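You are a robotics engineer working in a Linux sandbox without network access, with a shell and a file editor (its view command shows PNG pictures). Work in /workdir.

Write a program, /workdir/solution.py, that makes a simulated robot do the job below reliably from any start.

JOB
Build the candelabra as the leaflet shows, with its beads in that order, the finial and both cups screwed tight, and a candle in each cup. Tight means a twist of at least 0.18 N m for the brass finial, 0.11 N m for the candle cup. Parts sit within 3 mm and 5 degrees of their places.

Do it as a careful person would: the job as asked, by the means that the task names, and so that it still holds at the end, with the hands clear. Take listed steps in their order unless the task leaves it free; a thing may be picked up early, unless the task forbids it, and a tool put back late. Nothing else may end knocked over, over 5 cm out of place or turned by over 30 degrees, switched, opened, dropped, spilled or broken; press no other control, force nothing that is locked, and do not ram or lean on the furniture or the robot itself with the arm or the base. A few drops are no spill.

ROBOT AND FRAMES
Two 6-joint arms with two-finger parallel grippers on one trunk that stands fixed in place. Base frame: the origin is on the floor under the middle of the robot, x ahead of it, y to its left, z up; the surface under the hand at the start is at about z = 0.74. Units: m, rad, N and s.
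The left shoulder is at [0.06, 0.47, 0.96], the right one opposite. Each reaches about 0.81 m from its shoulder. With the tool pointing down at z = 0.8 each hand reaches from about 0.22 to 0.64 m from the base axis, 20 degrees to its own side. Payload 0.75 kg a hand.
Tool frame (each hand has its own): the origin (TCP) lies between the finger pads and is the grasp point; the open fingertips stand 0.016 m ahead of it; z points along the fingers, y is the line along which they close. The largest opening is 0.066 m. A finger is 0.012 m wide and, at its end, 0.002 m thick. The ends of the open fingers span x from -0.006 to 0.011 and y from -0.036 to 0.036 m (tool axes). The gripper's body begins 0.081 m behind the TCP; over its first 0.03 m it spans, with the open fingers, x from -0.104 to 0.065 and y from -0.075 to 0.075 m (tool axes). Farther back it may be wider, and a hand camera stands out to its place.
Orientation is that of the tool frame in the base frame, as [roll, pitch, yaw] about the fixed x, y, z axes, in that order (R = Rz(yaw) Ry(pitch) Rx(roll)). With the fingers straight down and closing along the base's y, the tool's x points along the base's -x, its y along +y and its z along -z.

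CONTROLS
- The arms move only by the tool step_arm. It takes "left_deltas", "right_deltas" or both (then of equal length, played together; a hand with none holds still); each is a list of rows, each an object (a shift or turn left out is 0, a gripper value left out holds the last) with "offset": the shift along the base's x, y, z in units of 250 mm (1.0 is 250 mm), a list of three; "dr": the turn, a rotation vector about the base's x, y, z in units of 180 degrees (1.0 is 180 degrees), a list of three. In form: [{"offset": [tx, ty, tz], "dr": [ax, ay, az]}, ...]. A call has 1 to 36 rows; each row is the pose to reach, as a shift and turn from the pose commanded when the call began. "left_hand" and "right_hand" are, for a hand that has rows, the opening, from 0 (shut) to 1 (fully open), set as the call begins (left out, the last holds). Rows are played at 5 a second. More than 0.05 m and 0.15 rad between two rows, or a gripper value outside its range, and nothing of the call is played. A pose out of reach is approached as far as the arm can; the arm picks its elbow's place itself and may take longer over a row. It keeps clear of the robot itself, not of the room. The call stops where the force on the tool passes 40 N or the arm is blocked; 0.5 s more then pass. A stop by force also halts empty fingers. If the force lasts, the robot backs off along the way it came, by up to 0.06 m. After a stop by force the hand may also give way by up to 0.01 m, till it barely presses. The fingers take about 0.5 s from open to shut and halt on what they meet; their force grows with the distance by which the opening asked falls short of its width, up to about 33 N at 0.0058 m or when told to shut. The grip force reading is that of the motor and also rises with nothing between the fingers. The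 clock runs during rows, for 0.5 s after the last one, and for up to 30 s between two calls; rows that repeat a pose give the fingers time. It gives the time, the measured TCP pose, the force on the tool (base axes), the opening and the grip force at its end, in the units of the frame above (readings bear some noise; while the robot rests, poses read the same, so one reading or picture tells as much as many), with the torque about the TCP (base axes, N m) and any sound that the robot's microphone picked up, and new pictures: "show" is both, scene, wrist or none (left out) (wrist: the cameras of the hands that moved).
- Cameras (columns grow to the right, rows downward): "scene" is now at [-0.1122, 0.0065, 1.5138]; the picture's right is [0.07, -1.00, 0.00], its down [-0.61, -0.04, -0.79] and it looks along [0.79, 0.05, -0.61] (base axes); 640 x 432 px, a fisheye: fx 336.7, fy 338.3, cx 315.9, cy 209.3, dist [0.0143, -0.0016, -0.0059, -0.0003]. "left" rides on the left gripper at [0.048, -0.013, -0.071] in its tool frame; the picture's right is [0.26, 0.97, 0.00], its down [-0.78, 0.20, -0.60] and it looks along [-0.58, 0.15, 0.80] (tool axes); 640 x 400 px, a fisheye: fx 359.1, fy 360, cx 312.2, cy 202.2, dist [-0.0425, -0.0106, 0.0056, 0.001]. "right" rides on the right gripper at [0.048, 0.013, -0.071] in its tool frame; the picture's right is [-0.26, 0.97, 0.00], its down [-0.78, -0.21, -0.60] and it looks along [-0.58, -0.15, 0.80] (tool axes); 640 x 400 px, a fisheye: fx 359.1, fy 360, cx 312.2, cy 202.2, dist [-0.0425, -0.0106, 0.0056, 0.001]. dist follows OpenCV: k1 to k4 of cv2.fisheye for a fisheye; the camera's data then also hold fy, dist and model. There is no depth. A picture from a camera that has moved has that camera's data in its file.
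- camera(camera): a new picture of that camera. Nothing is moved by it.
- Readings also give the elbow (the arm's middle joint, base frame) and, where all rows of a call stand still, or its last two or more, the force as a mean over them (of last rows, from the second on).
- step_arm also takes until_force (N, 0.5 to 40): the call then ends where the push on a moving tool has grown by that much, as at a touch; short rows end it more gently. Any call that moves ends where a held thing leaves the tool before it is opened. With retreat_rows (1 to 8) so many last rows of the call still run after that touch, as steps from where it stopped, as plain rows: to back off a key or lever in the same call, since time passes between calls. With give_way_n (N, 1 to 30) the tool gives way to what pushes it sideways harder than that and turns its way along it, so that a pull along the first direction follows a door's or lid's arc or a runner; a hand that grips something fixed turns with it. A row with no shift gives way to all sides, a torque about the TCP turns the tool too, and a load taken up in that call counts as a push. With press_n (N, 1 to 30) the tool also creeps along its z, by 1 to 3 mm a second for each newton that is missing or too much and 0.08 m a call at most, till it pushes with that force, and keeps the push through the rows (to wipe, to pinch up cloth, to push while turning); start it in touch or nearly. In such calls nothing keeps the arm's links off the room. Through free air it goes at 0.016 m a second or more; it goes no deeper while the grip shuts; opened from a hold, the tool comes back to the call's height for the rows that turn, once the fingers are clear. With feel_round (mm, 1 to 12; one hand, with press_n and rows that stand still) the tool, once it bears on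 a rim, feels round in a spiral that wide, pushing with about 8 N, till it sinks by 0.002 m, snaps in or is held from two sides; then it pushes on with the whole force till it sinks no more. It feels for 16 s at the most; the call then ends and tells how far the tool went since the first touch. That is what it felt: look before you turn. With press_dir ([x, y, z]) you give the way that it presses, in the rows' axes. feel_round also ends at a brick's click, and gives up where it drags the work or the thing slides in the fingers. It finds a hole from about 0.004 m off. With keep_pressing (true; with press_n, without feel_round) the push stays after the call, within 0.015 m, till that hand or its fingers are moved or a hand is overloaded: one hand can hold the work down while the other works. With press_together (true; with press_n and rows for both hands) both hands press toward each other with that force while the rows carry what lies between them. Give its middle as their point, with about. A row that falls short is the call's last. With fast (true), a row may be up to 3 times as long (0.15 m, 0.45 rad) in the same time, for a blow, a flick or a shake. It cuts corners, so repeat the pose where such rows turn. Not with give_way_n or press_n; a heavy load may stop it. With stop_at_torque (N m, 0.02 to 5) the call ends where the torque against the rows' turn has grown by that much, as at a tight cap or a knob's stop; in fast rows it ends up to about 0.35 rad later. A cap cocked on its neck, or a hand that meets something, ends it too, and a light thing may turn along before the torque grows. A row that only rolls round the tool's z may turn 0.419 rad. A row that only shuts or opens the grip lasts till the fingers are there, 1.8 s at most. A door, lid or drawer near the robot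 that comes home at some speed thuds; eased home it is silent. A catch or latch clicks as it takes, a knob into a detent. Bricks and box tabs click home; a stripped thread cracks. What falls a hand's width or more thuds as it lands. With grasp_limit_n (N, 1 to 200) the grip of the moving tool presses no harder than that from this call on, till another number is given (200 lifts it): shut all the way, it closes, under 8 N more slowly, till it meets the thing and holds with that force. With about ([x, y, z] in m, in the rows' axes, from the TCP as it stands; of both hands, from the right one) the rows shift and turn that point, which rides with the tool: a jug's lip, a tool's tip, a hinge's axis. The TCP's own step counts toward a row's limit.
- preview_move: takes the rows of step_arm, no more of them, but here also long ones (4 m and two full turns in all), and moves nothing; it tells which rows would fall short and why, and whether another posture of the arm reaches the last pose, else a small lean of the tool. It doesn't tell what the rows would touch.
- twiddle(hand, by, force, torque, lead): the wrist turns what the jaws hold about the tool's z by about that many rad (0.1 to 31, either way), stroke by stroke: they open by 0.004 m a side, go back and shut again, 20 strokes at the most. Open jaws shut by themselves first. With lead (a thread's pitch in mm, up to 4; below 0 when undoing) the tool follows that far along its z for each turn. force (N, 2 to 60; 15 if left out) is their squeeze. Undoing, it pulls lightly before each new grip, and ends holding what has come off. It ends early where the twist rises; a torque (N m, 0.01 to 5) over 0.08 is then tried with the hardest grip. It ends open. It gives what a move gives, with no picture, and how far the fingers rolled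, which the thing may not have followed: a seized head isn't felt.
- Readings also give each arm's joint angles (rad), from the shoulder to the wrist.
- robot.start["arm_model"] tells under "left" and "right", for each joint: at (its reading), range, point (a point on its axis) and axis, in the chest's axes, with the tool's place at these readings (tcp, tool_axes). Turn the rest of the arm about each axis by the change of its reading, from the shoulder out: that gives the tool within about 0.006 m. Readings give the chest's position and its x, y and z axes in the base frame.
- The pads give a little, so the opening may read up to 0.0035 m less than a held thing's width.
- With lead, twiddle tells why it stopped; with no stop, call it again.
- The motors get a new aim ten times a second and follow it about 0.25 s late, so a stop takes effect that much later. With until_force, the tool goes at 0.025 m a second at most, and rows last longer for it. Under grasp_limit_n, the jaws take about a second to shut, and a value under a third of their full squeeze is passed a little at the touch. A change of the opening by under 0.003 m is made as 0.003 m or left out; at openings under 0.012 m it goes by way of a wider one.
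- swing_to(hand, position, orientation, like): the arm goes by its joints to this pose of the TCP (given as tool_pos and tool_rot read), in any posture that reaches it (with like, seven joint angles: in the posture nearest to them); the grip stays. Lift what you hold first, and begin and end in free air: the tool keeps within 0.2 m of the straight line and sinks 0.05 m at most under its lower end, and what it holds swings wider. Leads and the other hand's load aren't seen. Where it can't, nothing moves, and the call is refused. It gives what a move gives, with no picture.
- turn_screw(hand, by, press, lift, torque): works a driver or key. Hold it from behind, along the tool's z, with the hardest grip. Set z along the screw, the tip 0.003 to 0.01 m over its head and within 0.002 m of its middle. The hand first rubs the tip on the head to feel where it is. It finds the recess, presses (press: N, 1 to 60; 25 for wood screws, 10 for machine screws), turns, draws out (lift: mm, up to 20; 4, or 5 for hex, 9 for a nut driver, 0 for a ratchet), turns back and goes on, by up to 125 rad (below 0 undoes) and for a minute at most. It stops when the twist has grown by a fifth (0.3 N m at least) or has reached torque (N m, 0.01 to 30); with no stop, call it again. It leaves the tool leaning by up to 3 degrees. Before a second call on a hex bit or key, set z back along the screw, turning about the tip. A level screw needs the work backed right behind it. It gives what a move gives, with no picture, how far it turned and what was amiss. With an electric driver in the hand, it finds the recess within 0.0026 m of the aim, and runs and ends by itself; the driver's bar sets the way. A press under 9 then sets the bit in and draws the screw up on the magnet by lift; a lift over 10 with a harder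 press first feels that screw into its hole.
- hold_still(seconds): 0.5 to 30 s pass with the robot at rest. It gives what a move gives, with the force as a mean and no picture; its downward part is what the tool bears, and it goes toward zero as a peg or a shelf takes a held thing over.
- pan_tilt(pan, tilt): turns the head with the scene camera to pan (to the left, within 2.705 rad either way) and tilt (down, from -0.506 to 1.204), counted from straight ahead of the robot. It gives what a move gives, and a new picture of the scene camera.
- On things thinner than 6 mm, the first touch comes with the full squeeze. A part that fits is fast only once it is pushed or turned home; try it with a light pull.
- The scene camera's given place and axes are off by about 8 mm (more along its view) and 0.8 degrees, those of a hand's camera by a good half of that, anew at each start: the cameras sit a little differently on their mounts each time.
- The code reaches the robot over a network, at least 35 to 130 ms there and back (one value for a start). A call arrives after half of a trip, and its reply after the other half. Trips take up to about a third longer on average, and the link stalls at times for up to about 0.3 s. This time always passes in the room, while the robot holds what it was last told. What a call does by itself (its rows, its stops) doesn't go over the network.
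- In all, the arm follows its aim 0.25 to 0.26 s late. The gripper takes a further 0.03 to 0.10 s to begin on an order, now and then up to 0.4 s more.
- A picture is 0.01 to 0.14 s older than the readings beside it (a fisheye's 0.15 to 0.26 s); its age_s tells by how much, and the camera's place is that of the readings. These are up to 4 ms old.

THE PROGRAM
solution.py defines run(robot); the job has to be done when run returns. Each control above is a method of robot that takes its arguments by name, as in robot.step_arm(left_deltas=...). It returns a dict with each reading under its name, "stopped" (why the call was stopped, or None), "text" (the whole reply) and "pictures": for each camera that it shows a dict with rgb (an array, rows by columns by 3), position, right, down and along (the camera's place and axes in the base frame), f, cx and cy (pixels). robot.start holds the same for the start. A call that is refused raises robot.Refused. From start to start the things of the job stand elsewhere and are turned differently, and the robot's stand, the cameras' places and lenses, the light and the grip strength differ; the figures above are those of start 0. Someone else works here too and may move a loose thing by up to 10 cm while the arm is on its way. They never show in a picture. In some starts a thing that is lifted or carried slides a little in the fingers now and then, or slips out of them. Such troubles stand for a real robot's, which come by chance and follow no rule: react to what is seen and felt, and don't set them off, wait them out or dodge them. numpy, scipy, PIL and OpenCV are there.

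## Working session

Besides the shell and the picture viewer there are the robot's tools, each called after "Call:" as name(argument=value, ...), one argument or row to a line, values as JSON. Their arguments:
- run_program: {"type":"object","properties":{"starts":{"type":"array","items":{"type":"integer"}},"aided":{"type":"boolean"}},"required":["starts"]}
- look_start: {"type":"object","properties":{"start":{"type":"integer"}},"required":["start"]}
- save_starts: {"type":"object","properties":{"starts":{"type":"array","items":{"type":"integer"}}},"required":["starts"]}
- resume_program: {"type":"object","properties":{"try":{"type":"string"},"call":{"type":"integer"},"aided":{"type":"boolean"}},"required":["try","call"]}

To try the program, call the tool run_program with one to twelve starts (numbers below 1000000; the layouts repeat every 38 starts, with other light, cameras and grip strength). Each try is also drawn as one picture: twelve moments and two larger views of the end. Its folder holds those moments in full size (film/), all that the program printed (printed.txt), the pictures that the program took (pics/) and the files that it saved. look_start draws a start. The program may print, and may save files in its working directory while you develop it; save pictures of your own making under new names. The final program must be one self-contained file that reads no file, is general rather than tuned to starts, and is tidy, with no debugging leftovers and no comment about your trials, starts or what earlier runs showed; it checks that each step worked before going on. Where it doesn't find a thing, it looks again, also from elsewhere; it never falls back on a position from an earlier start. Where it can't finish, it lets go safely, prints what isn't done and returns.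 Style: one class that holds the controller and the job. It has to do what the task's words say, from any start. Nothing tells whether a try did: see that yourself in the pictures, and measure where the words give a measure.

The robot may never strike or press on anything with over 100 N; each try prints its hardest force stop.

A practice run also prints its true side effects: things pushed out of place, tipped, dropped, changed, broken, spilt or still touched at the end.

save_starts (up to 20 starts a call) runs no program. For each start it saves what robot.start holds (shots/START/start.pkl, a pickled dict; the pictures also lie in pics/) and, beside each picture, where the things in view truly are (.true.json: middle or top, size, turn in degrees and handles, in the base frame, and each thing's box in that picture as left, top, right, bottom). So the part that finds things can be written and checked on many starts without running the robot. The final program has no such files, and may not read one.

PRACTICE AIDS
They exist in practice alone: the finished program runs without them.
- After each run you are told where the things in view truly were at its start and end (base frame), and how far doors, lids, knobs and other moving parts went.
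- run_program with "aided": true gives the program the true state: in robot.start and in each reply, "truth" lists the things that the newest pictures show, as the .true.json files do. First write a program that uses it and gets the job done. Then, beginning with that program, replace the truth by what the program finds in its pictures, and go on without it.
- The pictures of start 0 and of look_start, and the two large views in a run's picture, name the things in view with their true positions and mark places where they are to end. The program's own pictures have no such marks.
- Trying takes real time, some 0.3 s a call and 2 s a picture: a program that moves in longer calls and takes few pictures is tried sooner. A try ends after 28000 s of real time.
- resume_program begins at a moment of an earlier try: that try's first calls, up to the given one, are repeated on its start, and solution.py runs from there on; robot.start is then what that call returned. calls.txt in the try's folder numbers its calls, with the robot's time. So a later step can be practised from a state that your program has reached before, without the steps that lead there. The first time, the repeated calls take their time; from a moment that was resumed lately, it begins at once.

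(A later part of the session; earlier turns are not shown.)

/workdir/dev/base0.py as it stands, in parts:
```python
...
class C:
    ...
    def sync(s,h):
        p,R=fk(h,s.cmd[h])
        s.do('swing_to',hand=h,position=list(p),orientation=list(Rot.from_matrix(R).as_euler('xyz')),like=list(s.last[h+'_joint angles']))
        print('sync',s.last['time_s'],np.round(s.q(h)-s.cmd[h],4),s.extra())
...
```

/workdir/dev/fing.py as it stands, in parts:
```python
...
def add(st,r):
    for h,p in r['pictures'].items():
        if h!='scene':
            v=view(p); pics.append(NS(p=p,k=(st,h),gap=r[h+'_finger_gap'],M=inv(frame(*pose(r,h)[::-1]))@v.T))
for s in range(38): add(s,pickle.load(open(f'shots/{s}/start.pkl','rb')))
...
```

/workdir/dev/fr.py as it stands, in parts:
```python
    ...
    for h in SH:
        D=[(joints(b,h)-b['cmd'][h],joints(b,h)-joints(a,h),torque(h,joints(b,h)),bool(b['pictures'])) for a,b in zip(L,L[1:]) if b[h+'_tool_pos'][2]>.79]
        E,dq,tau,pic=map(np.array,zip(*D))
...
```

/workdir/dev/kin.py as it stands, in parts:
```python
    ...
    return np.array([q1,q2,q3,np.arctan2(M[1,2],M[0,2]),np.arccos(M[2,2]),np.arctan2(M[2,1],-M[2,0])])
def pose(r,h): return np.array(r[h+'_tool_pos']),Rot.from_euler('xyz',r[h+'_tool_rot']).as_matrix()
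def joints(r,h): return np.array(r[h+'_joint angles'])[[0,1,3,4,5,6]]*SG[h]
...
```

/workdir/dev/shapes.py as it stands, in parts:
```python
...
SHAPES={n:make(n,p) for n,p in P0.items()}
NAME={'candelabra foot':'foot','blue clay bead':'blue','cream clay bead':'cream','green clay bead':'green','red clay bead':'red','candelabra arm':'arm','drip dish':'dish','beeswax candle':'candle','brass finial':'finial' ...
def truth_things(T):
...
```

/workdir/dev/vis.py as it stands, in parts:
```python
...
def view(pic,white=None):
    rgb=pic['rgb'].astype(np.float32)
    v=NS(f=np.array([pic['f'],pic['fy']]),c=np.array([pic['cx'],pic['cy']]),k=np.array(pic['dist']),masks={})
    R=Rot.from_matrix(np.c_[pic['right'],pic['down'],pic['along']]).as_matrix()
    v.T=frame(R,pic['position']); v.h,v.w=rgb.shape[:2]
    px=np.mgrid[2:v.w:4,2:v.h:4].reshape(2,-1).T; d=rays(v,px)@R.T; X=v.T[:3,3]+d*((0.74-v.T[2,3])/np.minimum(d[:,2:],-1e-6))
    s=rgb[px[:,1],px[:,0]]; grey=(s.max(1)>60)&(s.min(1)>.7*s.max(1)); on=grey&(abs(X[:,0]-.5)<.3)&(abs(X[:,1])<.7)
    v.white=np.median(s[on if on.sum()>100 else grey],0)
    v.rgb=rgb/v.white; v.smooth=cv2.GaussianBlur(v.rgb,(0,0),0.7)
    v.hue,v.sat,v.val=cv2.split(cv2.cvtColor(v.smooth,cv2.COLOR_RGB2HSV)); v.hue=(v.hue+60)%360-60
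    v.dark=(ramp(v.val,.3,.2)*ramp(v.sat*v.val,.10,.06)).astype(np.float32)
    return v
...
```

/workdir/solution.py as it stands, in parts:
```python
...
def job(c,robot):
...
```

View /workdir/view/a.png

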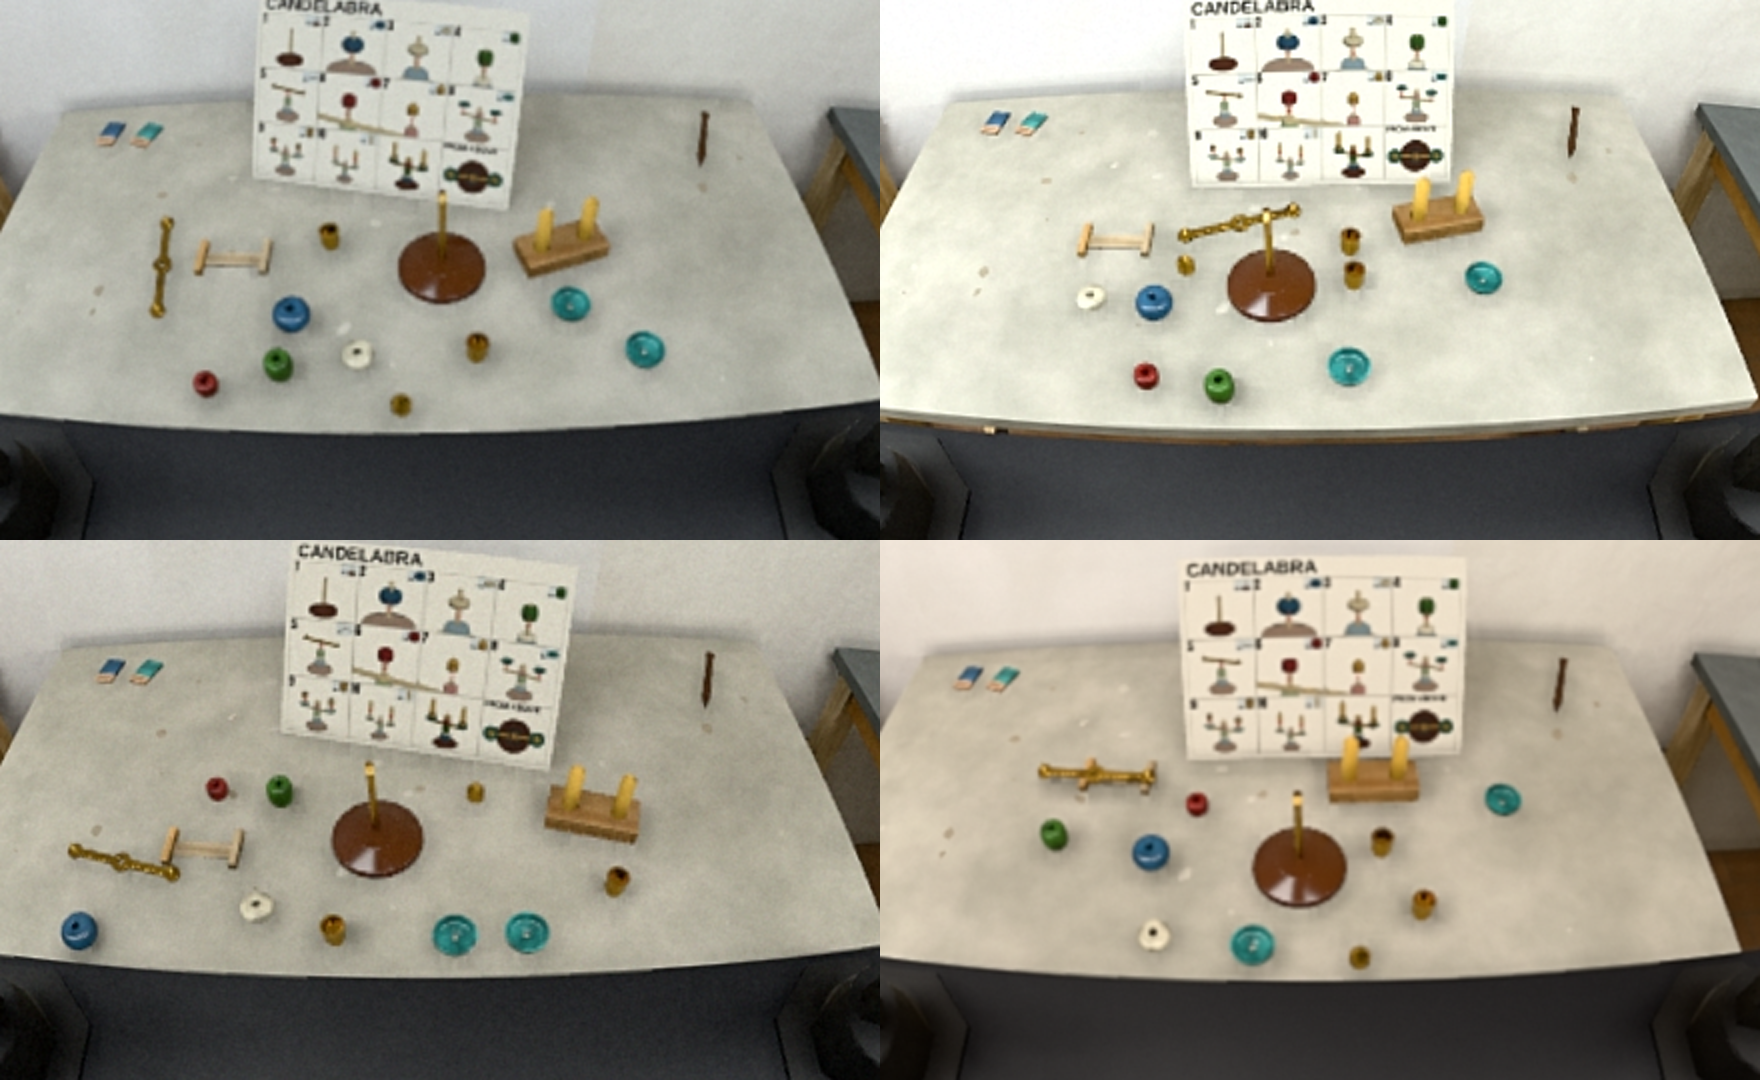

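```bash
mkdir -p /workdir/src; cd /workdir/src; cat > a_geometry.py <<'E'
"""Builds the candelabra that the leaflet shows.

Outlines of the parts are fitted to every picture. One Kalman filter holds the
places of the parts together with the errors of the arms and cameras, so each
look also calibrates the robot. Every step is checked by eye or by touch.
"""
import itertools
from types import SimpleNamespace as Record

import cv2
import numpy as np
from numpy.linalg import inv, norm
from scipy.linalg import block_diag
from scipy.spatial import ConvexHull
from scipy.spatial.transform import Rotation

MM = 0.001
TABLE = 0.74


# ---------------------------------------------------------------- rigid motions

def frame(rotation, position):
    pose = np.eye(4)
    pose[:3, :3], pose[:3, 3] = rotation, position
    return pose


def twist(step):
    """The pose that a shift and a rotation vector, six numbers, stand for."""
    return frame(cv2.Rodrigues(np.array(step[3:], float))[0], step[:3])


def untwist(pose):
    return np.concatenate([pose[:3, 3], Rotation.from_matrix(pose[:3, :3]).as_rotvec()])


def shift(x=0.0, y=0.0, z=0.0):
    return frame(np.eye(3), (x, y, z))


def turn(x=0.0, y=0.0, z=0.0):
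    return twist((0, 0, 0, x, y, z))


def apply(pose, points):
    return np.asarray(points) @ pose[:3, :3].T + pose[:3, 3]


def adjoint(pose):
    """Carries a small motion from the pose's own axes to the outer ones."""
    (x, y, z), rotation = pose[:3, 3], pose[:3, :3]
    matrix = np.zeros((6, 6))
    matrix[:3, :3] = matrix[3:, 3:] = rotation
    matrix[:3, 3:] = np.array([[0, -z, y], [z, 0, -x], [-y, x, 0]]) @ rotation
    return matrix


def tilt(pose):
    return np.arccos(np.clip(pose[2, 2], -1, 1))


def bearing(vector):
    return np.arctan2(vector[1], vector[0])


def wrap(angle):
    return (angle + np.pi) % (2 * np.pi) - np.pi


def ramp(value, zero, one):
    return np.clip((value - zero) / (one - zero), 0, 1)


# ---------------------------------------------------------------- the arms

SHOULDERS = {'left': (0.06, 0.47, 0.96), 'right': (0.06, -0.47, 0.96)}
JOINT_SIGNS = {'left': np.array([-1, 1, 1, -1, 1, -1]), 'right': np.ones(6)}
JOINT_AXES = (2, 1, 1, 2, 1, 2)
ELBOW_OFFSET, UPPER_ARM, FOREARM, HAND_LENGTH = 0.0595, 0.3, 0.3, 0.1998
LINKS = (shift(), shift(ELBOW_OFFSET, 0, UPPER_ARM), shift(z=FOREARM), shift(), shift(), shift(z=HAND_LENGTH))
DOWN = turn(y=np.pi)


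def chain(angles):
    """The frames from the shoulder, joint by joint, to the tool."""
    frames = [np.eye(4)]
    for angle, axis, link in zip(angles, JOINT_AXES, LINKS):
        frames.append(frames[-1] @ turn(*np.eye(3)[axis] * angle) @ link)
    return frames


def screws(angles):
    """The motion that each joint causes, as columns, in the shoulder's frame."""
    return np.array([adjoint(f)[:, 3 + axis] for f, axis in zip(chain(angles), JOINT_AXES)]).T


def solve_joints(pose):
    """Joint angles for a tool pose in the shoulder's frame; the arm is straight if that is too far."""
    wrist = apply(pose, (0, 0, -HAND_LENGTH))
    upper, kink = np.hypot(ELBOW_OFFSET, UPPER_ARM), np.arctan2(ELBOW_OFFSET, UPPER_ARM)
    bend = np.arccos(np.clip((wrist @ wrist - upper ** 2 - FOREARM ** 2) / (2 * upper * FOREARM), -1, 1))
    lean = (np.arctan2(norm(wrist[:2]), wrist[2])
            - np.arctan2(FOREARM * np.sin(bend), upper + FOREARM * np.cos(bend)))
    rest = turn(y=-lean - bend) @ turn(z=-bearing(wrist)) @ pose
    return np.array([bearing(wrist), lean - kink, bend + kink,
                     bearing(rest[:2, 2]), tilt(rest), np.arctan2(rest[2, 1], -rest[2, 0])])


def gravity(angles):
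    """The torque of the arm's own weight on each joint."""
    frames = chain(angles)
    elbow, wrist = frames[2][:3, 3], frames[3][:3, 3]
    motions, torque = screws(angles), np.zeros(6)
    for weight, (x, y, _), joints in ((7.8, elbow / 2, 2), (8.8, (elbow + wrist) / 2, 3),
                                      (7.8, wrist + 0.08 * frames[6][:3, 2], 6)):
        torque[:joints] += weight * (np.array([0, 0, -1, -y, x, 0]) @ motions)[:joints]
    return torque


def lead(angles, way):
    """How far the command has to be ahead of joints that sag, and stick when moved that way."""
    torque = gravity(angles)
    friction = np.array([3.5, 13 + abs(torque[1]), max(3.8 * abs(torque[2]) - 3, 4), 3, 3, 3])
    return (way * friction - torque * (0, 3.1, 2.2, 0, 0, 0)) / 1000


E
cat > b_shapes.py <<'E'
# ---------------------------------------------------------------- shapes (in mm, as convex pieces)

def solid(colour, points, every=1):
    points = np.array(points, float) * MM
    centre = points.mean(0)
    flat = np.linalg.matrix_rank(points - centre, 1e-6) < 3
    faces = None if flat else np.unique(ConvexHull(points[::every]).equations.round(6), axis=0)
    return Record(colour=colour, points=points, centre=centre, faces=faces,
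                  radius=norm(points - centre, axis=1).max())


def turned(colour, profile, x=0):
    """A piece that is round about z, from (radius, height) pairs."""
    angles = np.linspace(0, 2 * np.pi, 72, endpoint=False)
    return solid(colour, [(x + r * np.cos(a), r * np.sin(a), z) for r, z in profile for a in angles], every=3)


def box(colour, xs, ys, zs):
    return solid(colour, list(itertools.product(xs, ys, zs)))


def bead(colour, height, radii):
    lower = list(zip(radii, np.array([0, 0.06, 0.18, 0.34, 0.5]) * height))
    return [turned(colour, lower + [(r, height - z) for r, z in lower[-2::-1]]), turned('bore', [(5.8, height)])]


def finger(side):
    return [solid('black', [(x, side * y, 16) for x in (-1.85, 8.24) for y in (0, 1.87)]
                  + [(x, side * y, -30) for x in (-17.6, 17.7) for y in (4.2, 21)])]


SHAPES = {
    'foot': [turned('brown', [(62.5, 0), (62.5, 10.8), (25.5, 25.7)]),
             turned('brass', [(4.8, 25.7), (4.8, 155.8), (2.2, 157)])],
    'blue': bead('blue', 30, (13.7, 20.5, 23.85, 25.8, 26.35)),
    'green': bead('green', 38, (13.7, 16.25, 18.1, 19.05, 19.45)),
    'red': bead('red', 24, (12.4, 14.65, 15.65, 16.2, 16.5)),
    'dish': [turned('teal', [(23.25, 0), (25.75, 3.6), (28, 12)])],
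    'block': [box('wood', (-65, 65), (-30, 30), (0, 26))],
    'arm': [turned('brass', [(15, 0), (15, 7.35)])] + [piece for side in (-1, 1) for piece in (
        box('brass', (side * 12, side * 76), (-5.9, 5.9), (0, 7.35)),
        turned('brass', [(12, 0), (12, 7.35)], side * 85),
        turned('brass', [(2.9, 7.35), (2.9, 20.2), (2.1, 21)], side * 85))],
    'candle': [turned('wax', [(9.7, 0), (11, 1.5), (10.75, 87.7), (4.6, 97.5)])],
    'cup': [turned('brass', [(11.15, 0), (11.15, 8)]), turned('brass', [(12, 8), (14.35, 10.4), (14.2, 30)]),
            turned('brass', [(14.2, 30), (15.45, 33.3), (15.45, 34)])],
    'finial': [turned('brass', [(12.75, 0), (12.95, 3), (12.95, 16.7), (7.15, 25.3), (1.9, 31)])],
    'cream': bead('cream', 16, (14, 18.6, 20.7, 21.8, 22.25)),
}


E
cat > c_vision.py <<'E'
# ---------------------------------------------------------------- pictures

# Lowest and highest hue in degrees and least saturation, with the table taken as white.
HUES = {'blue': (197, 225, 0.25), 'teal': (168, 196, 0.25), 'green': (75, 135, 0.25), 'red': (-20, 14, 0.3),
        'brown': (5, 35, 0.25), 'brass': (35, 55, 0.4), 'wax': (38, 52, 0.35), 'wood': (25, 38, 0.3)}


def camera_pose(picture):
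    axes = np.c_[picture['right'], picture['down'], picture['along']]
    return frame(Rotation.from_matrix(axes).as_matrix(), picture['position'])


def make_view(picture, camera):
    """A white-balanced picture with its lens."""
    rgb = picture['rgb'].astype(np.float32)
    view = Record(camera=camera, focal=np.array([picture['f'], picture['fy']]), masks={},
                  middle=np.array([picture['cx'], picture['cy']]), size=np.array(rgb.shape[1::-1]),
                  distortion=np.r_[picture['dist'][::-1], 1])
    pose = camera_pose(picture)
    pixels = np.mgrid[2:view.size[0]:4, 2:view.size[1]:4].reshape(2, -1).T
    x, y, _ = on_level(view, pose, pixels, TABLE).T
    colours = rgb[pixels[:, 1], pixels[:, 0]]
    grey = (colours.max(1) > 60) & (colours.min(1) > 0.7 * colours.max(1))
    table = grey & (abs(x - 0.5) < 0.3) & (abs(y) < 0.7)
    white = np.median(next((colours[k] for k in (table, grey) if k.sum() > 100), colours), axis=0)
    view.rgb = cv2.GaussianBlur(rgb / np.maximum(white, 1), (0, 0), 0.7)
    hue, view.saturation, view.value = cv2.split(cv2.cvtColor(view.rgb, cv2.COLOR_RGB2HSV))
    view.hue = (hue + 60) % 360 - 60
    return view


def mask(view, colour):
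    """How much each pixel looks like that colour, from 0 to 1."""
    if colour not in view.masks:
        hue, saturation, value = view.hue, view.saturation, view.value
        if colour == 'bore':
            like = ramp(value, 0.6, 0.05)
        elif colour == 'black':
            like = ramp(value, 0.3, 0.2) * ramp(saturation * value, 0.1, 0.06)
        elif colour == 'cream':
            warmth = (view.rgb[..., 0] - view.rgb[..., 2]) / (value + 0.01)
            like = ramp(value, 0.3, 0.45) * ramp(saturation, 0.45, 0.3) * ramp(warmth, 0, 0.07)
        else:
            low, high, least = HUES[colour]
            like = (ramp(hue, low - 2, low + 2) * ramp(hue, high + 2, high - 2)
                    * ramp(saturation, least - 0.12, least + 0.12) * ramp(saturation * value, 0.05, 0.1))
        view.masks[colour] = like.astype(np.float32)
    return view.masks[colour]


def project(view, points):
    off_axis = np.hypot(points[..., 0], points[..., 1]) + 1e-12
    angle = np.arctan2(off_axis, points[..., 2])
    scale = angle * np.polyval(view.distortion, angle ** 2) / off_axis
    return view.middle + view.focal * points[..., :2] * scale[..., None]


def rays(view, pixels):
    flat = (pixels - view.middle) / view.focal
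    angle = seen = norm(flat, axis=-1, keepdims=True) + 1e-12
    for _ in range(5):
        angle = seen / np.polyval(view.distortion, angle ** 2)
    return np.concatenate([flat / seen * np.sin(angle), np.cos(angle)], -1)


def on_level(view, pose, pixels, height):
    """Where the rays of these pixels meet a level plane."""
    way = rays(view, pixels) @ pose[:3, :3].T
    return pose[:3, 3] + way * (height - pose[2, 3]) / np.minimum(way[..., 2:], -1e-6)


def sample(image, pixels):
    return cv2.remap(image, pixels.astype(np.float32), None, cv2.INTER_LINEAR, borderMode=cv2.BORDER_REPLICATE)


def silhouette(view, piece, pose):
    """Evenly spaced points, in the camera's frame, on the outline of a piece, and its direction at each."""
    points, centre = apply(pose, piece.points), apply(pose, piece.centre)
    facing = points @ (turn(z=bearing(centre)) @ turn(y=np.arccos(centre[2] / norm(centre))))[:3, :3]
    if centre[2] + piece.radius < 0.4 * norm(centre) or facing[:, 2].min() < 3 * MM:
        return np.zeros((0, 3)), np.zeros((0, 3))
    hull = cv2.convexHull((facing[:, :2] / facing[:, 2:] * 1000).astype(np.float32), returnPoints=False)[:, 0]
    corners = points[np.append(hull, hull[0])]
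    depth = norm(corners, axis=1)
    arc = np.append(0, np.cumsum(norm(np.diff(corners / depth[:, None], axis=0), axis=1))) * view.focal[0]
    count = int(np.clip(arc[-1] / 3, 16, 160))
    part, index = np.modf(np.interp((np.arange(count) + 0.5) / count * arc[-1], arc, np.arange(len(arc))))
    index = index.astype(int)
    part = part * depth[index] / (part * depth[index] + (1 - part) * depth[index + 1])
    along = corners[index + 1] - corners[index]
    return corners[index] + part[:, None] * along, along


def entry(piece, pose, points, margin):
    """The share of the way from the camera to each point at which a piece is entered; infinite if missed."""
    back = inv(pose)
    normals, offsets = piece.faces[:, :3], piece.faces[:, 3]
    rate = points @ back[:3, :3].T @ normals.T + 1e-12
    share = (margin - normals @ back[:3, 3] - offsets) / rate
    first, last = np.where(rate < 0, share, 0).max(1), np.where(rate > 0, share, np.inf).min(1)
    return np.where(first < last, first, np.inf)


def outline(view, own, others):
    """The visible outline of the pieces `own`; these and `others` are (piece, pose in the camera) pairs."""
    pieces = own + others
    centres = np.array([apply(pose, piece.centre) for piece, pose in pieces])
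    depth = norm(centres, axis=1)
    span = np.arcsin(np.minimum([piece.radius for piece, _ in pieces] / depth, 1))
    apart = np.arccos(np.clip(centres @ centres.T / np.outer(depth, depth), -1, 1))
    pixel = depth / view.focal[0]
    found, whole = [], 0
    for i, (piece, pose) in enumerate(own):
        points, along = silhouette(view, piece, pose)
        whole += len(points)
        pixels = project(view, points)
        seen = ((pixels > 3) & (pixels < view.size - 4)).all(1) & (points[:, 2] > 0)
        if piece.colour == 'black':
            seen &= apply(inv(pose), points)[:, 2] > -20 * MM
        if piece.colour == 'bore':
            seen &= inv(pose)[2, 3] - piece.centre[2] > 0.4 * depth[i]
        for k in np.flatnonzero(apart[i] < span + span[i] + 0.01):
            other, other_pose = pieces[k]
            if k != i and other.faces is not None and seen.any():
                limit = np.inf if other.colour == piece.colour else 1 - (1.5 * MM + 4 * pixel[k]) / depth[i]
                seen &= entry(other, other_pose, points, 1.5 * pixel[k]) >= limit
        if seen.sum() >= 3:
            way = project(view, points[seen] + along[seen] / 1000) - pixels[seen]
            normals = way[:, ::-1] * (1, -1) / (norm(way, axis=1, keepdims=True) + 1e-15)
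            found.append((points[seen], pixels[seen], normals, [piece.colour] * seen.sum()))
    if not found:
        return None
    points, pixels, normals, colours = map(np.concatenate, zip(*found))
    return Record(points=points, pixels=pixels, normals=normals, colours=colours, share=len(points) / whole)


def own_colour(view, line, pixels):
    """For each outline point's row of pixels: how much they look like the piece that it lies on."""
    like = np.zeros(pixels.shape[:2])
    for colour in set(line.colours):
        chosen = line.colours == colour
        like[chosen] = sample(mask(view, colour), pixels[chosen])
    return like


def edges(view, line, reach):
    """For each outline point: the distance outward to the best edge, its weight, and if the robot hides it."""
    steps = np.arange(-2 * reach - 6, 2 * reach + 7) / 2
    pixels = line.pixels[:, None] + line.normals[:, None] * steps[:, None]
    rgb, own, dark = sample(view.rgb, pixels), own_colour(view, line, pixels), sample(mask(view, 'black'), pixels)
    change = norm(rgb[:, 6:-4] - rgb[:, 4:-6], axis=2)
    inside, outside = np.maximum(own[:, :-12], own[:, 2:-10]), np.minimum(own[:, 12:], own[:, 10:-2])
    cream, bore, black = (line.colours[:, None] == name for name in ('cream', 'bore', 'black'))
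    dark = dark * ~(bore | black)
    like = np.clip(inside - outside, 0, 1)
    like = np.where(cream, 0.7 * like + 0.3 * inside, np.where(bore, ramp(like, 0, 0.3), like))
    like *= 1 - np.maximum(dark[:, 12:], dark[:, 9:-3])
    here = change[:, 1:-1]
    score = like * here / (here + np.where(cream | bore, 0.03, 0.08))
    score *= (here >= change[:, 2:]) & (here >= change[:, :-2])
    steps, rows = steps[6:-6], np.arange(len(score))
    best = (score * (1 - 0.3 * (steps / reach) ** 2)).argmax(1)
    before, peak, after = (change[rows, best + k] for k in range(3))
    distance = steps[best] + np.clip((after - before) / (2 * peak - before - after + 1e-9), -1, 1) / 4
    return distance, ramp(score[rows, best], 0.08, 0.35), dark[:, 2 * reach + 12] > 0.5


def best_shift(view, line, reach):
    """The shift in the picture that best puts the outline round the right colours."""
    step = 1 + reach // 15
    shifts = np.mgrid[-reach:reach + 1:step, -reach:reach + 1:step].reshape(2, -1).T
    pixels, across = line.pixels[:, None] + shifts, line.normals[:, None] * (1 + step)
    score = (own_colour(view, line, pixels - across) - own_colour(view, line, pixels + across)).mean(0)
    return shifts[(score - 0.05 * (norm(shifts, axis=1) / reach) ** 2).argmax()]


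def lens_slopes(view, line):
    """Outward motion of the outline per error of the lens: its middle (2), its scale (2) and its blur."""
    return np.c_[line.normals, line.normals * (line.pixels - view.middle), np.ones(len(line.pixels))]


def slopes(view, line):
    """Outward motion of the outline, in pixels, per motion in the camera's frame (6) and lens error (5)."""
    pixels = project(view, line.points)
    rate = np.stack([((project(view, line.points + step) - pixels) * line.normals).sum(1)
                     for step in np.eye(3) * 1e-6], 1) * 1e6
    return np.c_[rate, np.cross(line.points, rate), lens_slopes(view, line)]


E
cat > e_filter.py <<'E'
# ---------------------------------------------------------------- the robot at work

def doubt(level, height, lean, spin=0.0):
    """Standard deviations of a pose: in mm across and along its z, in rad of lean and of spin."""
    return np.array([level * MM, level * MM, height * MM, lean, lean, spin])


class Builder:
    """The estimate of the scene, the control of both arms, and the job."""

    def __init__(self, robot):
        self.robot = robot
        self.state, self.covariance = np.zeros(0), np.zeros((0, 0))
        self.things = []
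        self.hands = [self.new_hand(name) for name in SHOULDERS]
        self.head = self.new_camera(None, np.eye(4), doubt(6, 12, 0.012, 0.012))
        self.reply = None
        self.read(robot.start)

    # ------------------------------------------------------------ the estimate

    def new_block(self, deviations):
        """Adds unknowns to the filter and gives their place in its state."""
        start = len(self.state)
        self.state = np.append(self.state, np.zeros(len(deviations)))
        self.covariance = block_diag(self.covariance, np.diag(np.square(deviations)))
        return slice(start, len(self.state))

    def reset_block(self, block, covariance):
        self.state[block] = self.covariance[block] = self.covariance[:, block] = 0
        self.covariance[block, block] = covariance

    def new_body(self, kind, parent, base, deviations, **more):
        return Record(number=len(self.state), kind=kind, parent=parent, base=base,
                      block=self.new_block(deviations), **more)

    def new_camera(self, parent, base, deviations):
        return self.new_body('camera', parent, base, deviations, lens=self.new_block([1.5, 1.5, 0.003, 0.003, 0.4]))

    def new_hand(self, name):
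        start = self.robot.start
        shoulder = self.new_body('shoulder', None, shift(*SHOULDERS[name]), doubt(4, 4, 0.005, 0.005))
        hand = self.new_body('hand', shoulder, None, [0.012] * 3 + [0.04] * 3, name=name, held=None,
                             sag=self.new_block([0, 0.001, 0.0015, 0.005, 0.005, 0]),
                             jitter=self.new_block(np.zeros(6)), angles=np.zeros(6), way=np.zeros(6))
        tool = frame(Rotation.from_euler('xyz', start[name + '_tool_rot']).as_matrix(), start[name + '_tool_pos'])
        mount = inv(tool) @ camera_pose(start['pictures'][name])
        hand.camera = self.new_camera(hand, mount, doubt(3, 5, 0.005, 0.007))
        hand.fingers = [self.new_body('finger', hand, None, np.zeros(6), pieces=finger(side)) for side in (-1, 1)]
        return hand

    def new_thing(self, kind, pose, deviations):
        thing = self.new_body(kind, None, pose, deviations, pieces=SHAPES[kind])
        self.things.append(thing)
        return thing

    def read(self, reply):
        """Takes over the readings of a reply."""
        self.reply = reply
        for hand in self.hands:
            hand.angles = np.delete(reply[hand.name + '_joint angles'], 2) * JOINT_SIGNS[hand.name]
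            hand.torque = gravity(hand.angles)
            hand.gap = reply[hand.name + '_finger_gap']
            self.reset_block(hand.jitter, np.eye(6) * 0.0008 ** 2)
            for side, body in zip((-1, 1), hand.fingers):
                body.base = shift(y=side * hand.gap / 2)
        return reply

    def joint_errors(self, hand, torque):
        return self.state[hand.block] + self.state[hand.sag] * torque + self.state[hand.jitter]

    def pose(self, body):
        """Where a body truly is, in the base frame, as far as is known."""
        if body is None:
            return np.eye(4)
        if body.kind == 'hand':
            return self.pose(body.parent) @ chain(body.angles + self.joint_errors(body, body.torque))[-1]
        return self.pose(body.parent) @ body.base @ twist(self.state[body.block])

    def position(self, body):
        return self.pose(body)[:3, 3]

    def sensitivity(self, body):
        """How a body moves, in the base frame, with each unknown."""
        if body is None:
            return np.zeros((6, len(self.state)))
        rate = self.sensitivity(body.parent)
        if body.kind == 'hand':
            motions = adjoint(self.pose(body.parent)) @ screws(body.angles + self.joint_errors(body, body.torque))
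            rate[:, body.block] = rate[:, body.jitter] = motions
            rate[:, body.sag] = motions * body.torque
        else:
            rate[:, body.block] = adjoint(self.pose(body))
        return rate

    def attach(self, thing, parent, pose, deviations, pivot=0.0):
        """From now on the thing rides with `parent`; it may lean about a point at height `pivot`."""
        thing.parent, thing.base = parent, inv(self.pose(parent)) @ pose
        self.reset_block(thing.block, 0)
        self.loosen(thing, deviations, pivot)

    def loosen(self, thing, deviations, pivot=0.0):
        spread = adjoint(shift(z=pivot)) * deviations
        self.covariance[thing.block, thing.block] += spread @ spread.T

    # ------------------------------------------------------------ looking

    def expected_outline(self, view, thing):
        back = inv(self.pose(view.camera))
        own, others = [], []
        for body in self.things + (view.camera.parent.fingers if view.camera.parent else []):
            pose = back @ self.pose(body)
            (own if body is thing else others).extend((piece, pose) for piece in body.pieces)
        line = outline(view, own, others)
        if line is None or len(line.pixels) < 8:
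            return None
        line.pixels += line.normals * (lens_slopes(view, line) @ self.state[view.camera.lens])[:, None]
        return line

    def track(self, view, thing, enough=0.4):
        """Fits a thing's outline to a picture and keeps the result if enough of it is found.

        Gives the share of the visible outline that was found, or None if too little is in view.
        """
        line = self.expected_outline(view, thing)
        if line is None or line.share < 0.15:
            return None
        link = np.vstack([adjoint(inv(self.pose(view.camera))) @ (self.sensitivity(thing) - self.sensitivity(view.camera)),
                          np.eye(len(self.state))[view.camera.lens]])
        cross = self.covariance @ link.T
        prior, before, pull = link @ cross, self.state, np.zeros(11)

        def spread(covariance):
            return np.sqrt(max(np.einsum('ij,jk,ik->i', rates, covariance, rates).max(), 0))

        rates, left = slopes(view, line), prior
        if spread(prior) > 1.5:
            slide = np.linalg.lstsq(line.normals, rates, rcond=None)[0]
            gain = slide.T @ inv(slide @ prior @ slide.T + np.eye(2))
            pull = gain @ best_shift(view, line, int(min(3.5 * spread(prior), 70)))
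            left = prior - prior @ gain @ slide @ prior
        reach = int(np.clip(3 * spread(left), 3, 16))
        slack = 0.7 + 0.25 * MM * view.focal[0] / norm(line.points, axis=1).mean()
        for reach in (reach, (reach + 3) // 2, 3, 3, 2) if reach > 3 else (3, 2):
            self.state = before + cross @ pull
            line = self.expected_outline(view, thing)
            if line is None:
                self.state = before
                return None
            distance, quality, hidden = edges(view, line, reach)
            rates = slopes(view, line)
            measured = distance + rates @ prior @ pull
            common = np.c_[line.normals, np.ones(len(distance))] * 0.25 * slack
            for scale in (reach, max(reach / 2, slack)):
                weight = quality / (1 + (distance / scale) ** 2) ** 2 / (1.5 * slack) ** 2
                weighted = rates.T * weight
                weighted -= weighted @ common @ inv(np.eye(3) + common.T * weight @ common) @ (common.T * weight)
                gain = inv(np.eye(11) + weighted @ rates @ prior) @ weighted
                pull = gain @ measured
                distance = measured - rates @ prior @ pull
        self.state = before
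        if line.share * (1 - hidden.mean()) < 0.15:
            return None
        found = (quality * ramp(abs(distance), 2 * slack, slack))[~hidden].mean() * (pull @ prior @ pull < 40)
        if found >= enough:
            self.state = before + cross @ pull
            covariance = self.covariance - cross @ gain @ rates @ cross.T
            self.covariance = (covariance + covariance.T) / 2
        return found

E
cat > /workdir/dev/off.py <<'E'
# offline helpers
import pickle,sys,time,glob
exec(''.join(open(f).read() for f in sorted(glob.glob('/workdir/src/[a-x]_*.py'))))
np.set_printoptions(precision=1,suppress=True,linewidth=200)
NAME={'candelabra foot':'foot','blue clay bead':'blue','cream clay bead':'cream','green clay bead':'green','red clay bead':'red','candelabra arm':'arm','drip dish':'dish','beeswax candle':'candle','brass finial':'finial','candle cup':'cup','candle block':'block'}
def draw(b,view,z=2,things=None,flip=True):
    im=cv2.resize(np.clip(view.rgb[...,::-1]*185,0,255).astype(np.uint8),None,fx=z,fy=z,interpolation=cv2.INTER_CUBIC)
    for t in things or b.things+(view.camera.parent.fingers if view.camera.parent else []):
        l=b.expected_outline(view,t)
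        if l is None: continue
        e,w,hid=edges(view,l,3)
        for p,ee,ww in zip(l.pixels,e,w):
            cv2.circle(im,tuple((((p+.5)*z-.5)*8).round().astype(int)),6,(255,0,255) if ww>.3 and abs(ee)<1 else (255,255,0),-1,cv2.LINE_AA,3)
    return np.ascontiguousarray(im[::-1,::-1]) if view.camera.parent and flip else im
def montage(ims,cols,name='a'):
    h=max(i.shape[0] for i in ims); w=max(i.shape[1] for i in ims)
    ims=[np.pad(i,((0,h-i.shape[0]),(0,w-i.shape[1]),(0,0))) for i in ims]
    while len(ims)%cols: ims.append(ims[0]*0)
    cv2.imwrite(f'/workdir/view/{name}.png',np.vstack([np.hstack(ims[i:i+cols]) for i in range(0,len(ims),cols)]))
E
cat > /workdir/dev/t3.py <<'E'
exec(open('/workdir/dev/off.py').read())
ims=[]
for s in sys.argv[1:]:
    L=pickle.load(open(f'/workdir/runs/007_start{s}/log.pkl','rb'))
    b=Builder(Record(start=L[0])); rng=np.random.default_rng(0)
    for k in SHAPES:
        for t in L[5]['truth']:
            if NAME.get(t['name'])==k:
                th=b.new_thing(k,shift(*(np.array(t['centre'][:2])+rng.normal(0,.005,2)),t['foot_top_z'][0])@turn(z=np.radians(t['yaw'])),doubt(10,6,.07,.05) if k=='arm' else doubt(10,.5,.03) if k=='candle' else doubt(10,.1,.001,.05*(k=='block'))); th.true=t
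    b.head.base=camera_pose(L[5]['pictures']['scene']); v=make_view(L[5]['pictures']['scene'],b.head)
    f=lambda x:'--' if x is None else '%2d'%min(99,x*100)
    print(' '.join(t.kind[:2] for t in b.things)); print(*[f(b.track(v,t)) for t in b.things]); E=[]; n=0; t0=time.time()
    for i,r in enumerate(L[8:],8):
        for h in b.hands:
            if h.name in r['pictures']:
                b.read(r); v=make_view(r['pictures'][h.name],h.camera); P0=b.pose(h.camera); n+=1; h.n=getattr(h,'n',0)+1
                ff=[f(b.track(v,t)) for t in h.fingers] if h.n<3 else []
                res=[f(b.track(v,t)) for t in b.things]; d=untwist(inv(P0)@b.pose(h.camera))*1e3
                if h.n<5 or any(x!='--' and int(x)<40 for x in res): print(*res,i,h.name[0],d,*ff)
                if h.n>4: E.append(d)
    print('rms',np.sqrt(np.mean(np.square(E),0)),(time.time()-t0)/n)
    print('err',np.array([b.position(t)[:2]-t.true['centre'][:2] for t in b.things]).T*1e3)
E
cd /workdir; python dev/t3.py 3 13 26
```

```text
fo bl gr re di di ar ca ca cu cu fi cr
87 99 90 81 99 99 99 79 74 -- -- 95 36
63 98 99 95 -- -- -- -- -- 99 96 80 94 10 l [ -0.9  -4.7  -2.8 -29.7 -14.9 -25. ] 99 95
86 -- -- -- 86 82 -- 56 36 86 -- -- -- 13 l [ 0.4 -0.7  1.9  1.7  1.9  3. ] 98 87
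92 96 99 -- 99 96 -- 63 78 94 -- 99 78 17 l [ 0.2 -0.8 -0.3  4.5 -0.2 -2.4]
-- 94 -- -- -- -- 99 -- -- -- 92 -- -- 21 l [-0.3  0.5 -0.2 -3.9  0.2 -1. ]
-- --  9 80 -- -- 99 -- -- 99 96 --  0 69 l [ 0.1 -0.  -0.1  0.2  0.1  0.7]
86 98 -- -- -- -- 99 28 -- -- 99 -- -- 81 l [ 0.1  0.1  0.  -0.4 -0.1  0.4]
99 -- -- -- 99 99 -- 78 76 99 90 90 59 102 r [ -3.5   3.1  -5.4 -17.5  -0.5  21.2] 99 91
91 70 99 -- 94 -- -- 72 73 82 -- 96 46 105 r [ 0.3 -0.5 -0.3  3.  -2.  -0. ] 98 71
76  5 69 -- -- 90 -- 68 13 86 -- 94 72 108 r [ 0.   0.6  2.7  2.  -1.  -1.8]
81 -- -- -- 99 67 -- 79 75 -- 99 -- -- 111 r [-0.1  0.8 -0.6 -1.9  0.9  2.2]
83 99 99 -- 71 -- 86 21 -- -- 79 -- 82 119 r [ 0.4 -0.6 -0.2  1.1 -0.2 -2.3]
rms [0.2 0.3 0.2 1.2 0.8 1. ] 0.06327577793236935
err [[2.1 1.  1.7 1.5 1.6 1.5 1.3 2.1 2.2 1.1 0.8 1.4 1.4]
 [0.5 0.7 0.8 0.6 1.2 0.6 1.2 0.3 0.5 0.8 1.  1.1 1.1]]
fo bl gr re di di ar ca ca cu cu fi cr
88 99 92 74 90 99 99 79 84 -- -- 99 39
-- 93 92 -- -- -- 98 -- -- -- -- -- -- 9 l [ -0.4  -4.8  -2.1  -5.4 -24.2 -26. ] 98 99
82 -- 96 95 -- -- -- 75 -- -- -- -- -- 13 l [ 1.2 -0.4  1.8  2.9  2.7  0.9] 99 99
71 -- 91 89 -- -- 93 -- -- -- -- 90 -- 17 l [ 0.6 -2.5 -3.   5.9 -9.  -0.4]
88 85 98 99 -- -- -- 53 -- 65 -- -- 85 20 l [-0.   0.2 -0.7  6.1 -3.9  3. ]
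88 -- 98 98 -- -- -- 33 -- 97 -- 98 94 24 l [ 0.4 -0.8  0.2  1.6 -3.2 -1.9]
78 -- 99 99 73 80 -- -- 19 -- 93 86 94 62 l [-0.3 -0.  -0.2  1.6 -2.2 -1.3]
87 -- 95 99 -- -- -- 28 -- 32 98 95 94 66 l [ 0.3  0.  -0.4 -0.1  1.3 -0.1]
rms [0.4 0.5 0.3 1.5 1.7 1. ] 0.06439028288188733
err [[ 1.2  1.9  1.1  2.2 -0.8 -0.8  2.6  0.1 -0.6  0.8 -1.6 -0.   1.4]
 [-1.4  0.7 -0.5 -1.2  1.   0.7  0.1 -1.5 -1.5  0.3  1.5 -1.5  0.1]]
fo bl gr re di di bl ar ca ca cu cu fi cr
88 99 99 75 99 99 96 85 95 97 -- -- 99 25
84 -- -- -- 73 92 97 91 -- -- 96 95 99 95 10 l [  2.3  -3.3 -11.7 -19.5   8.8   8.3] 95 78
-- 98 93 99 47 99 -- 91 -- -- -- -- -- 82 13 l [-0.1  1.1  0.5 -2.4  0.   1.7] 99 99
78 93 94 -- 46 53 99 88 -- -- -- -- 99 -- 17 l [ 0.4 -0.2  1.  -1.7  0.5  0.8]
92 -- -- -- 98 -- 99 -- 95 97 93 99 -- -- 21 l [-0.1  0.4  0.5 -2.6 -1.1  1.7]
81 90 94 -- -- 86 97 87 99 96 93 77 99 35 25 l [ 0.  -0.  -0.3 -1.1  0.8  0.6]
 4 99 97 98 -- 94 -- 90 -- -- -- -- -- 69 63 l [ 0.1  0.1  0.   0.4  0.8 -0.2]
rms [0.2 0.3 0.2 1.1 0.8 0.7] 0.07242957445291373
err [[-0.1 -1.1 -0.3  0.7 -1.9 -1.2 -1.9  0.9 -1.6 -2.3 -2.7 -0.9 -1.1  0. ]
 [-1.3  0.8  0.3  0.   0.6  0.5 -0.2 -1.3 -1.   0.1 -0.  -0.4 -0.3  0.1]]
```

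```bash
cd /workdir; grep -ho "\['[^]]*'\]\|\[\"[^]]*\"\]" runs/00[3-7]*/printed.txt | cut -c1-420 | sort | uniq -c | sort -rn | awk 'NR<=4 || NR%6==0' | head -12; python - <<'E'
import pickle
L=pickle.load(open('runs/006_start2/log.pkl','rb'))
S=set()
for r in L:
    for l in r['text'].split('\n'):
        if not l.startswith(('time_s','left_','right_','chest','head')) and l[:18] not in S: S.add(l[:18]); print(l[:300])
print(L[10].keys())
E
```

```text
     51 ['stops so far: 2, the hardest at 51 N']
     44 ['stops so far: 1']
     26 ['stops so far: 3, the hardest at 51 N']
      5 ['cmd']
      5 ["refused"]
      1 ['right hand out of reach, approached as far as the arm can: row 9 (row 9: joint 4 at its end (1 is at the shoulder); short by 0.037 m and 0.122 rad)']
      1 ['right hand out of reach, approached as far as the arm can: row 4 (row 4: the arm is stretched; short by 0.004 m and 0.0 rad)', 'stops so far: 1']
      1 ['right hand out of reach, approached as far as the arm can: row 18 (row 18: joint 4 at its end (1 is at the shoulder); short by 0.013 m and 0.157 rad)', 'stops so far: 1']
      1 ['right hand out of reach, approached as far as the arm can: row 14 (row 14: joint 4 at its end (1 is at the shoulder); short by 0.009 m and 0.14 rad)', 'stops so far: 1']
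      1 ['right hand out of reach, approached as far as the arm can: row 11 (row 11: the arm is stretched; short by 0.032 m and 0.07 rad)']
      1 ['right hand out of reach, approached as far as the arm can: row 1 (row 1: the arm is stretched; short by 0.036 m and 0.105 rad)']
      1 ['left hand out of reach, approached as far as the arm can: row 5 (row 5: joint 5 at its end (1 is at the shoulder); short by 0.017 m and 0.017 rad)', 'stops so far: 2, the hardest at 51 N']
left joints allow a turn about the tool's z of: [2.967, -2.967]
right joints allow a turn about the tool's z of: [2.967, -2.967]
taken
dict_keys(['stopped', 'text', 'taken', 'truth', 'pictures', 'cmd'])
```

```bash
cd /workdir; ls src; python - <<'E'
exec(open('/workdir/dev/off.py').read())
C=[]
for s in range(38):
    r=pickle.load(open(f'shots/{s}/start.pkl','rb')); b=Builder(Record(start=r))
    for h,o in (b.hands,b.hands[::-1]):
        p=r['pictures'][h.name]; v=make_view(p,h.camera); T=inv(camera_pose(p))@b.pose(o); c=apply(T,(0,0,-.08)); px=project(v,c)
        if (px>40).all() and (px<v.size-40).all(): C.append((norm(c),s,p,v,T,px))
for s in (3,5,13,20,26):
    L=pickle.load(open(f'runs/007_start{s}/log.pkl','rb')); b=Builder(Record(start=L[0]))
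    for r in (L[0],L[6],L[7]):
      b.read(r)
      for o in b.hands:
        p=r['pictures']['scene']; v=make_view(p,b.head); T=inv(camera_pose(p))@b.pose(o); c=apply(T,(0,0,-.08)); px=project(v,c)
        if (px>60).all() and (px<v.size-60).all(): C.append((norm(c),s,p,v,T,px))
C.sort(key=lambda c:c[0]); print([(round(c[0],2),c[1]) for c in C]); ims=[]
for d,s,p,v,T,px in C[:6]:
    k=d*9; M=np.array([[k,0,260-k*px[0]],[0,k,260-k*px[1]]]); im=cv2.warpAffine((255*(p['rgb'][...,::-1]/255)**.5).astype(np.uint8),M,(520,520),flags=cv2.INTER_CUBIC)
    B=np.array([(-.104,-.075,-.081),(.065,-.075,-.081),(.065,.075,-.081),(-.104,.075,-.081)])
    cv2.polylines(im,[(project(v,apply(T,B))@M[:,:2].T+M[:,2]).astype(np.int32)],True,(0,0,255),1); ims.append(im)
montage(ims,3)
E
```

```text
a_geometry.py
b_shapes.py
c_vision.py
e_filter.py
[(np.float64(0.53), 20), (np.float64(0.55), 26), (np.float64(0.59), 5), (np.float64(0.62), 13), (np.float64(0.64), 5), (np.float64(0.76), 20), (np.float64(0.78), 20), (np.float64(0.78), 26), (np.float64(0.78), 3), (np.float64(0.78), 5), (np.float64(0.78), 13), (np.float64(0.78), 3), (np.float64(0.78), 26), (np.float64(0.78), 13), (np.float64(0.78), 5), (np.float64(0.78), 20)]
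```

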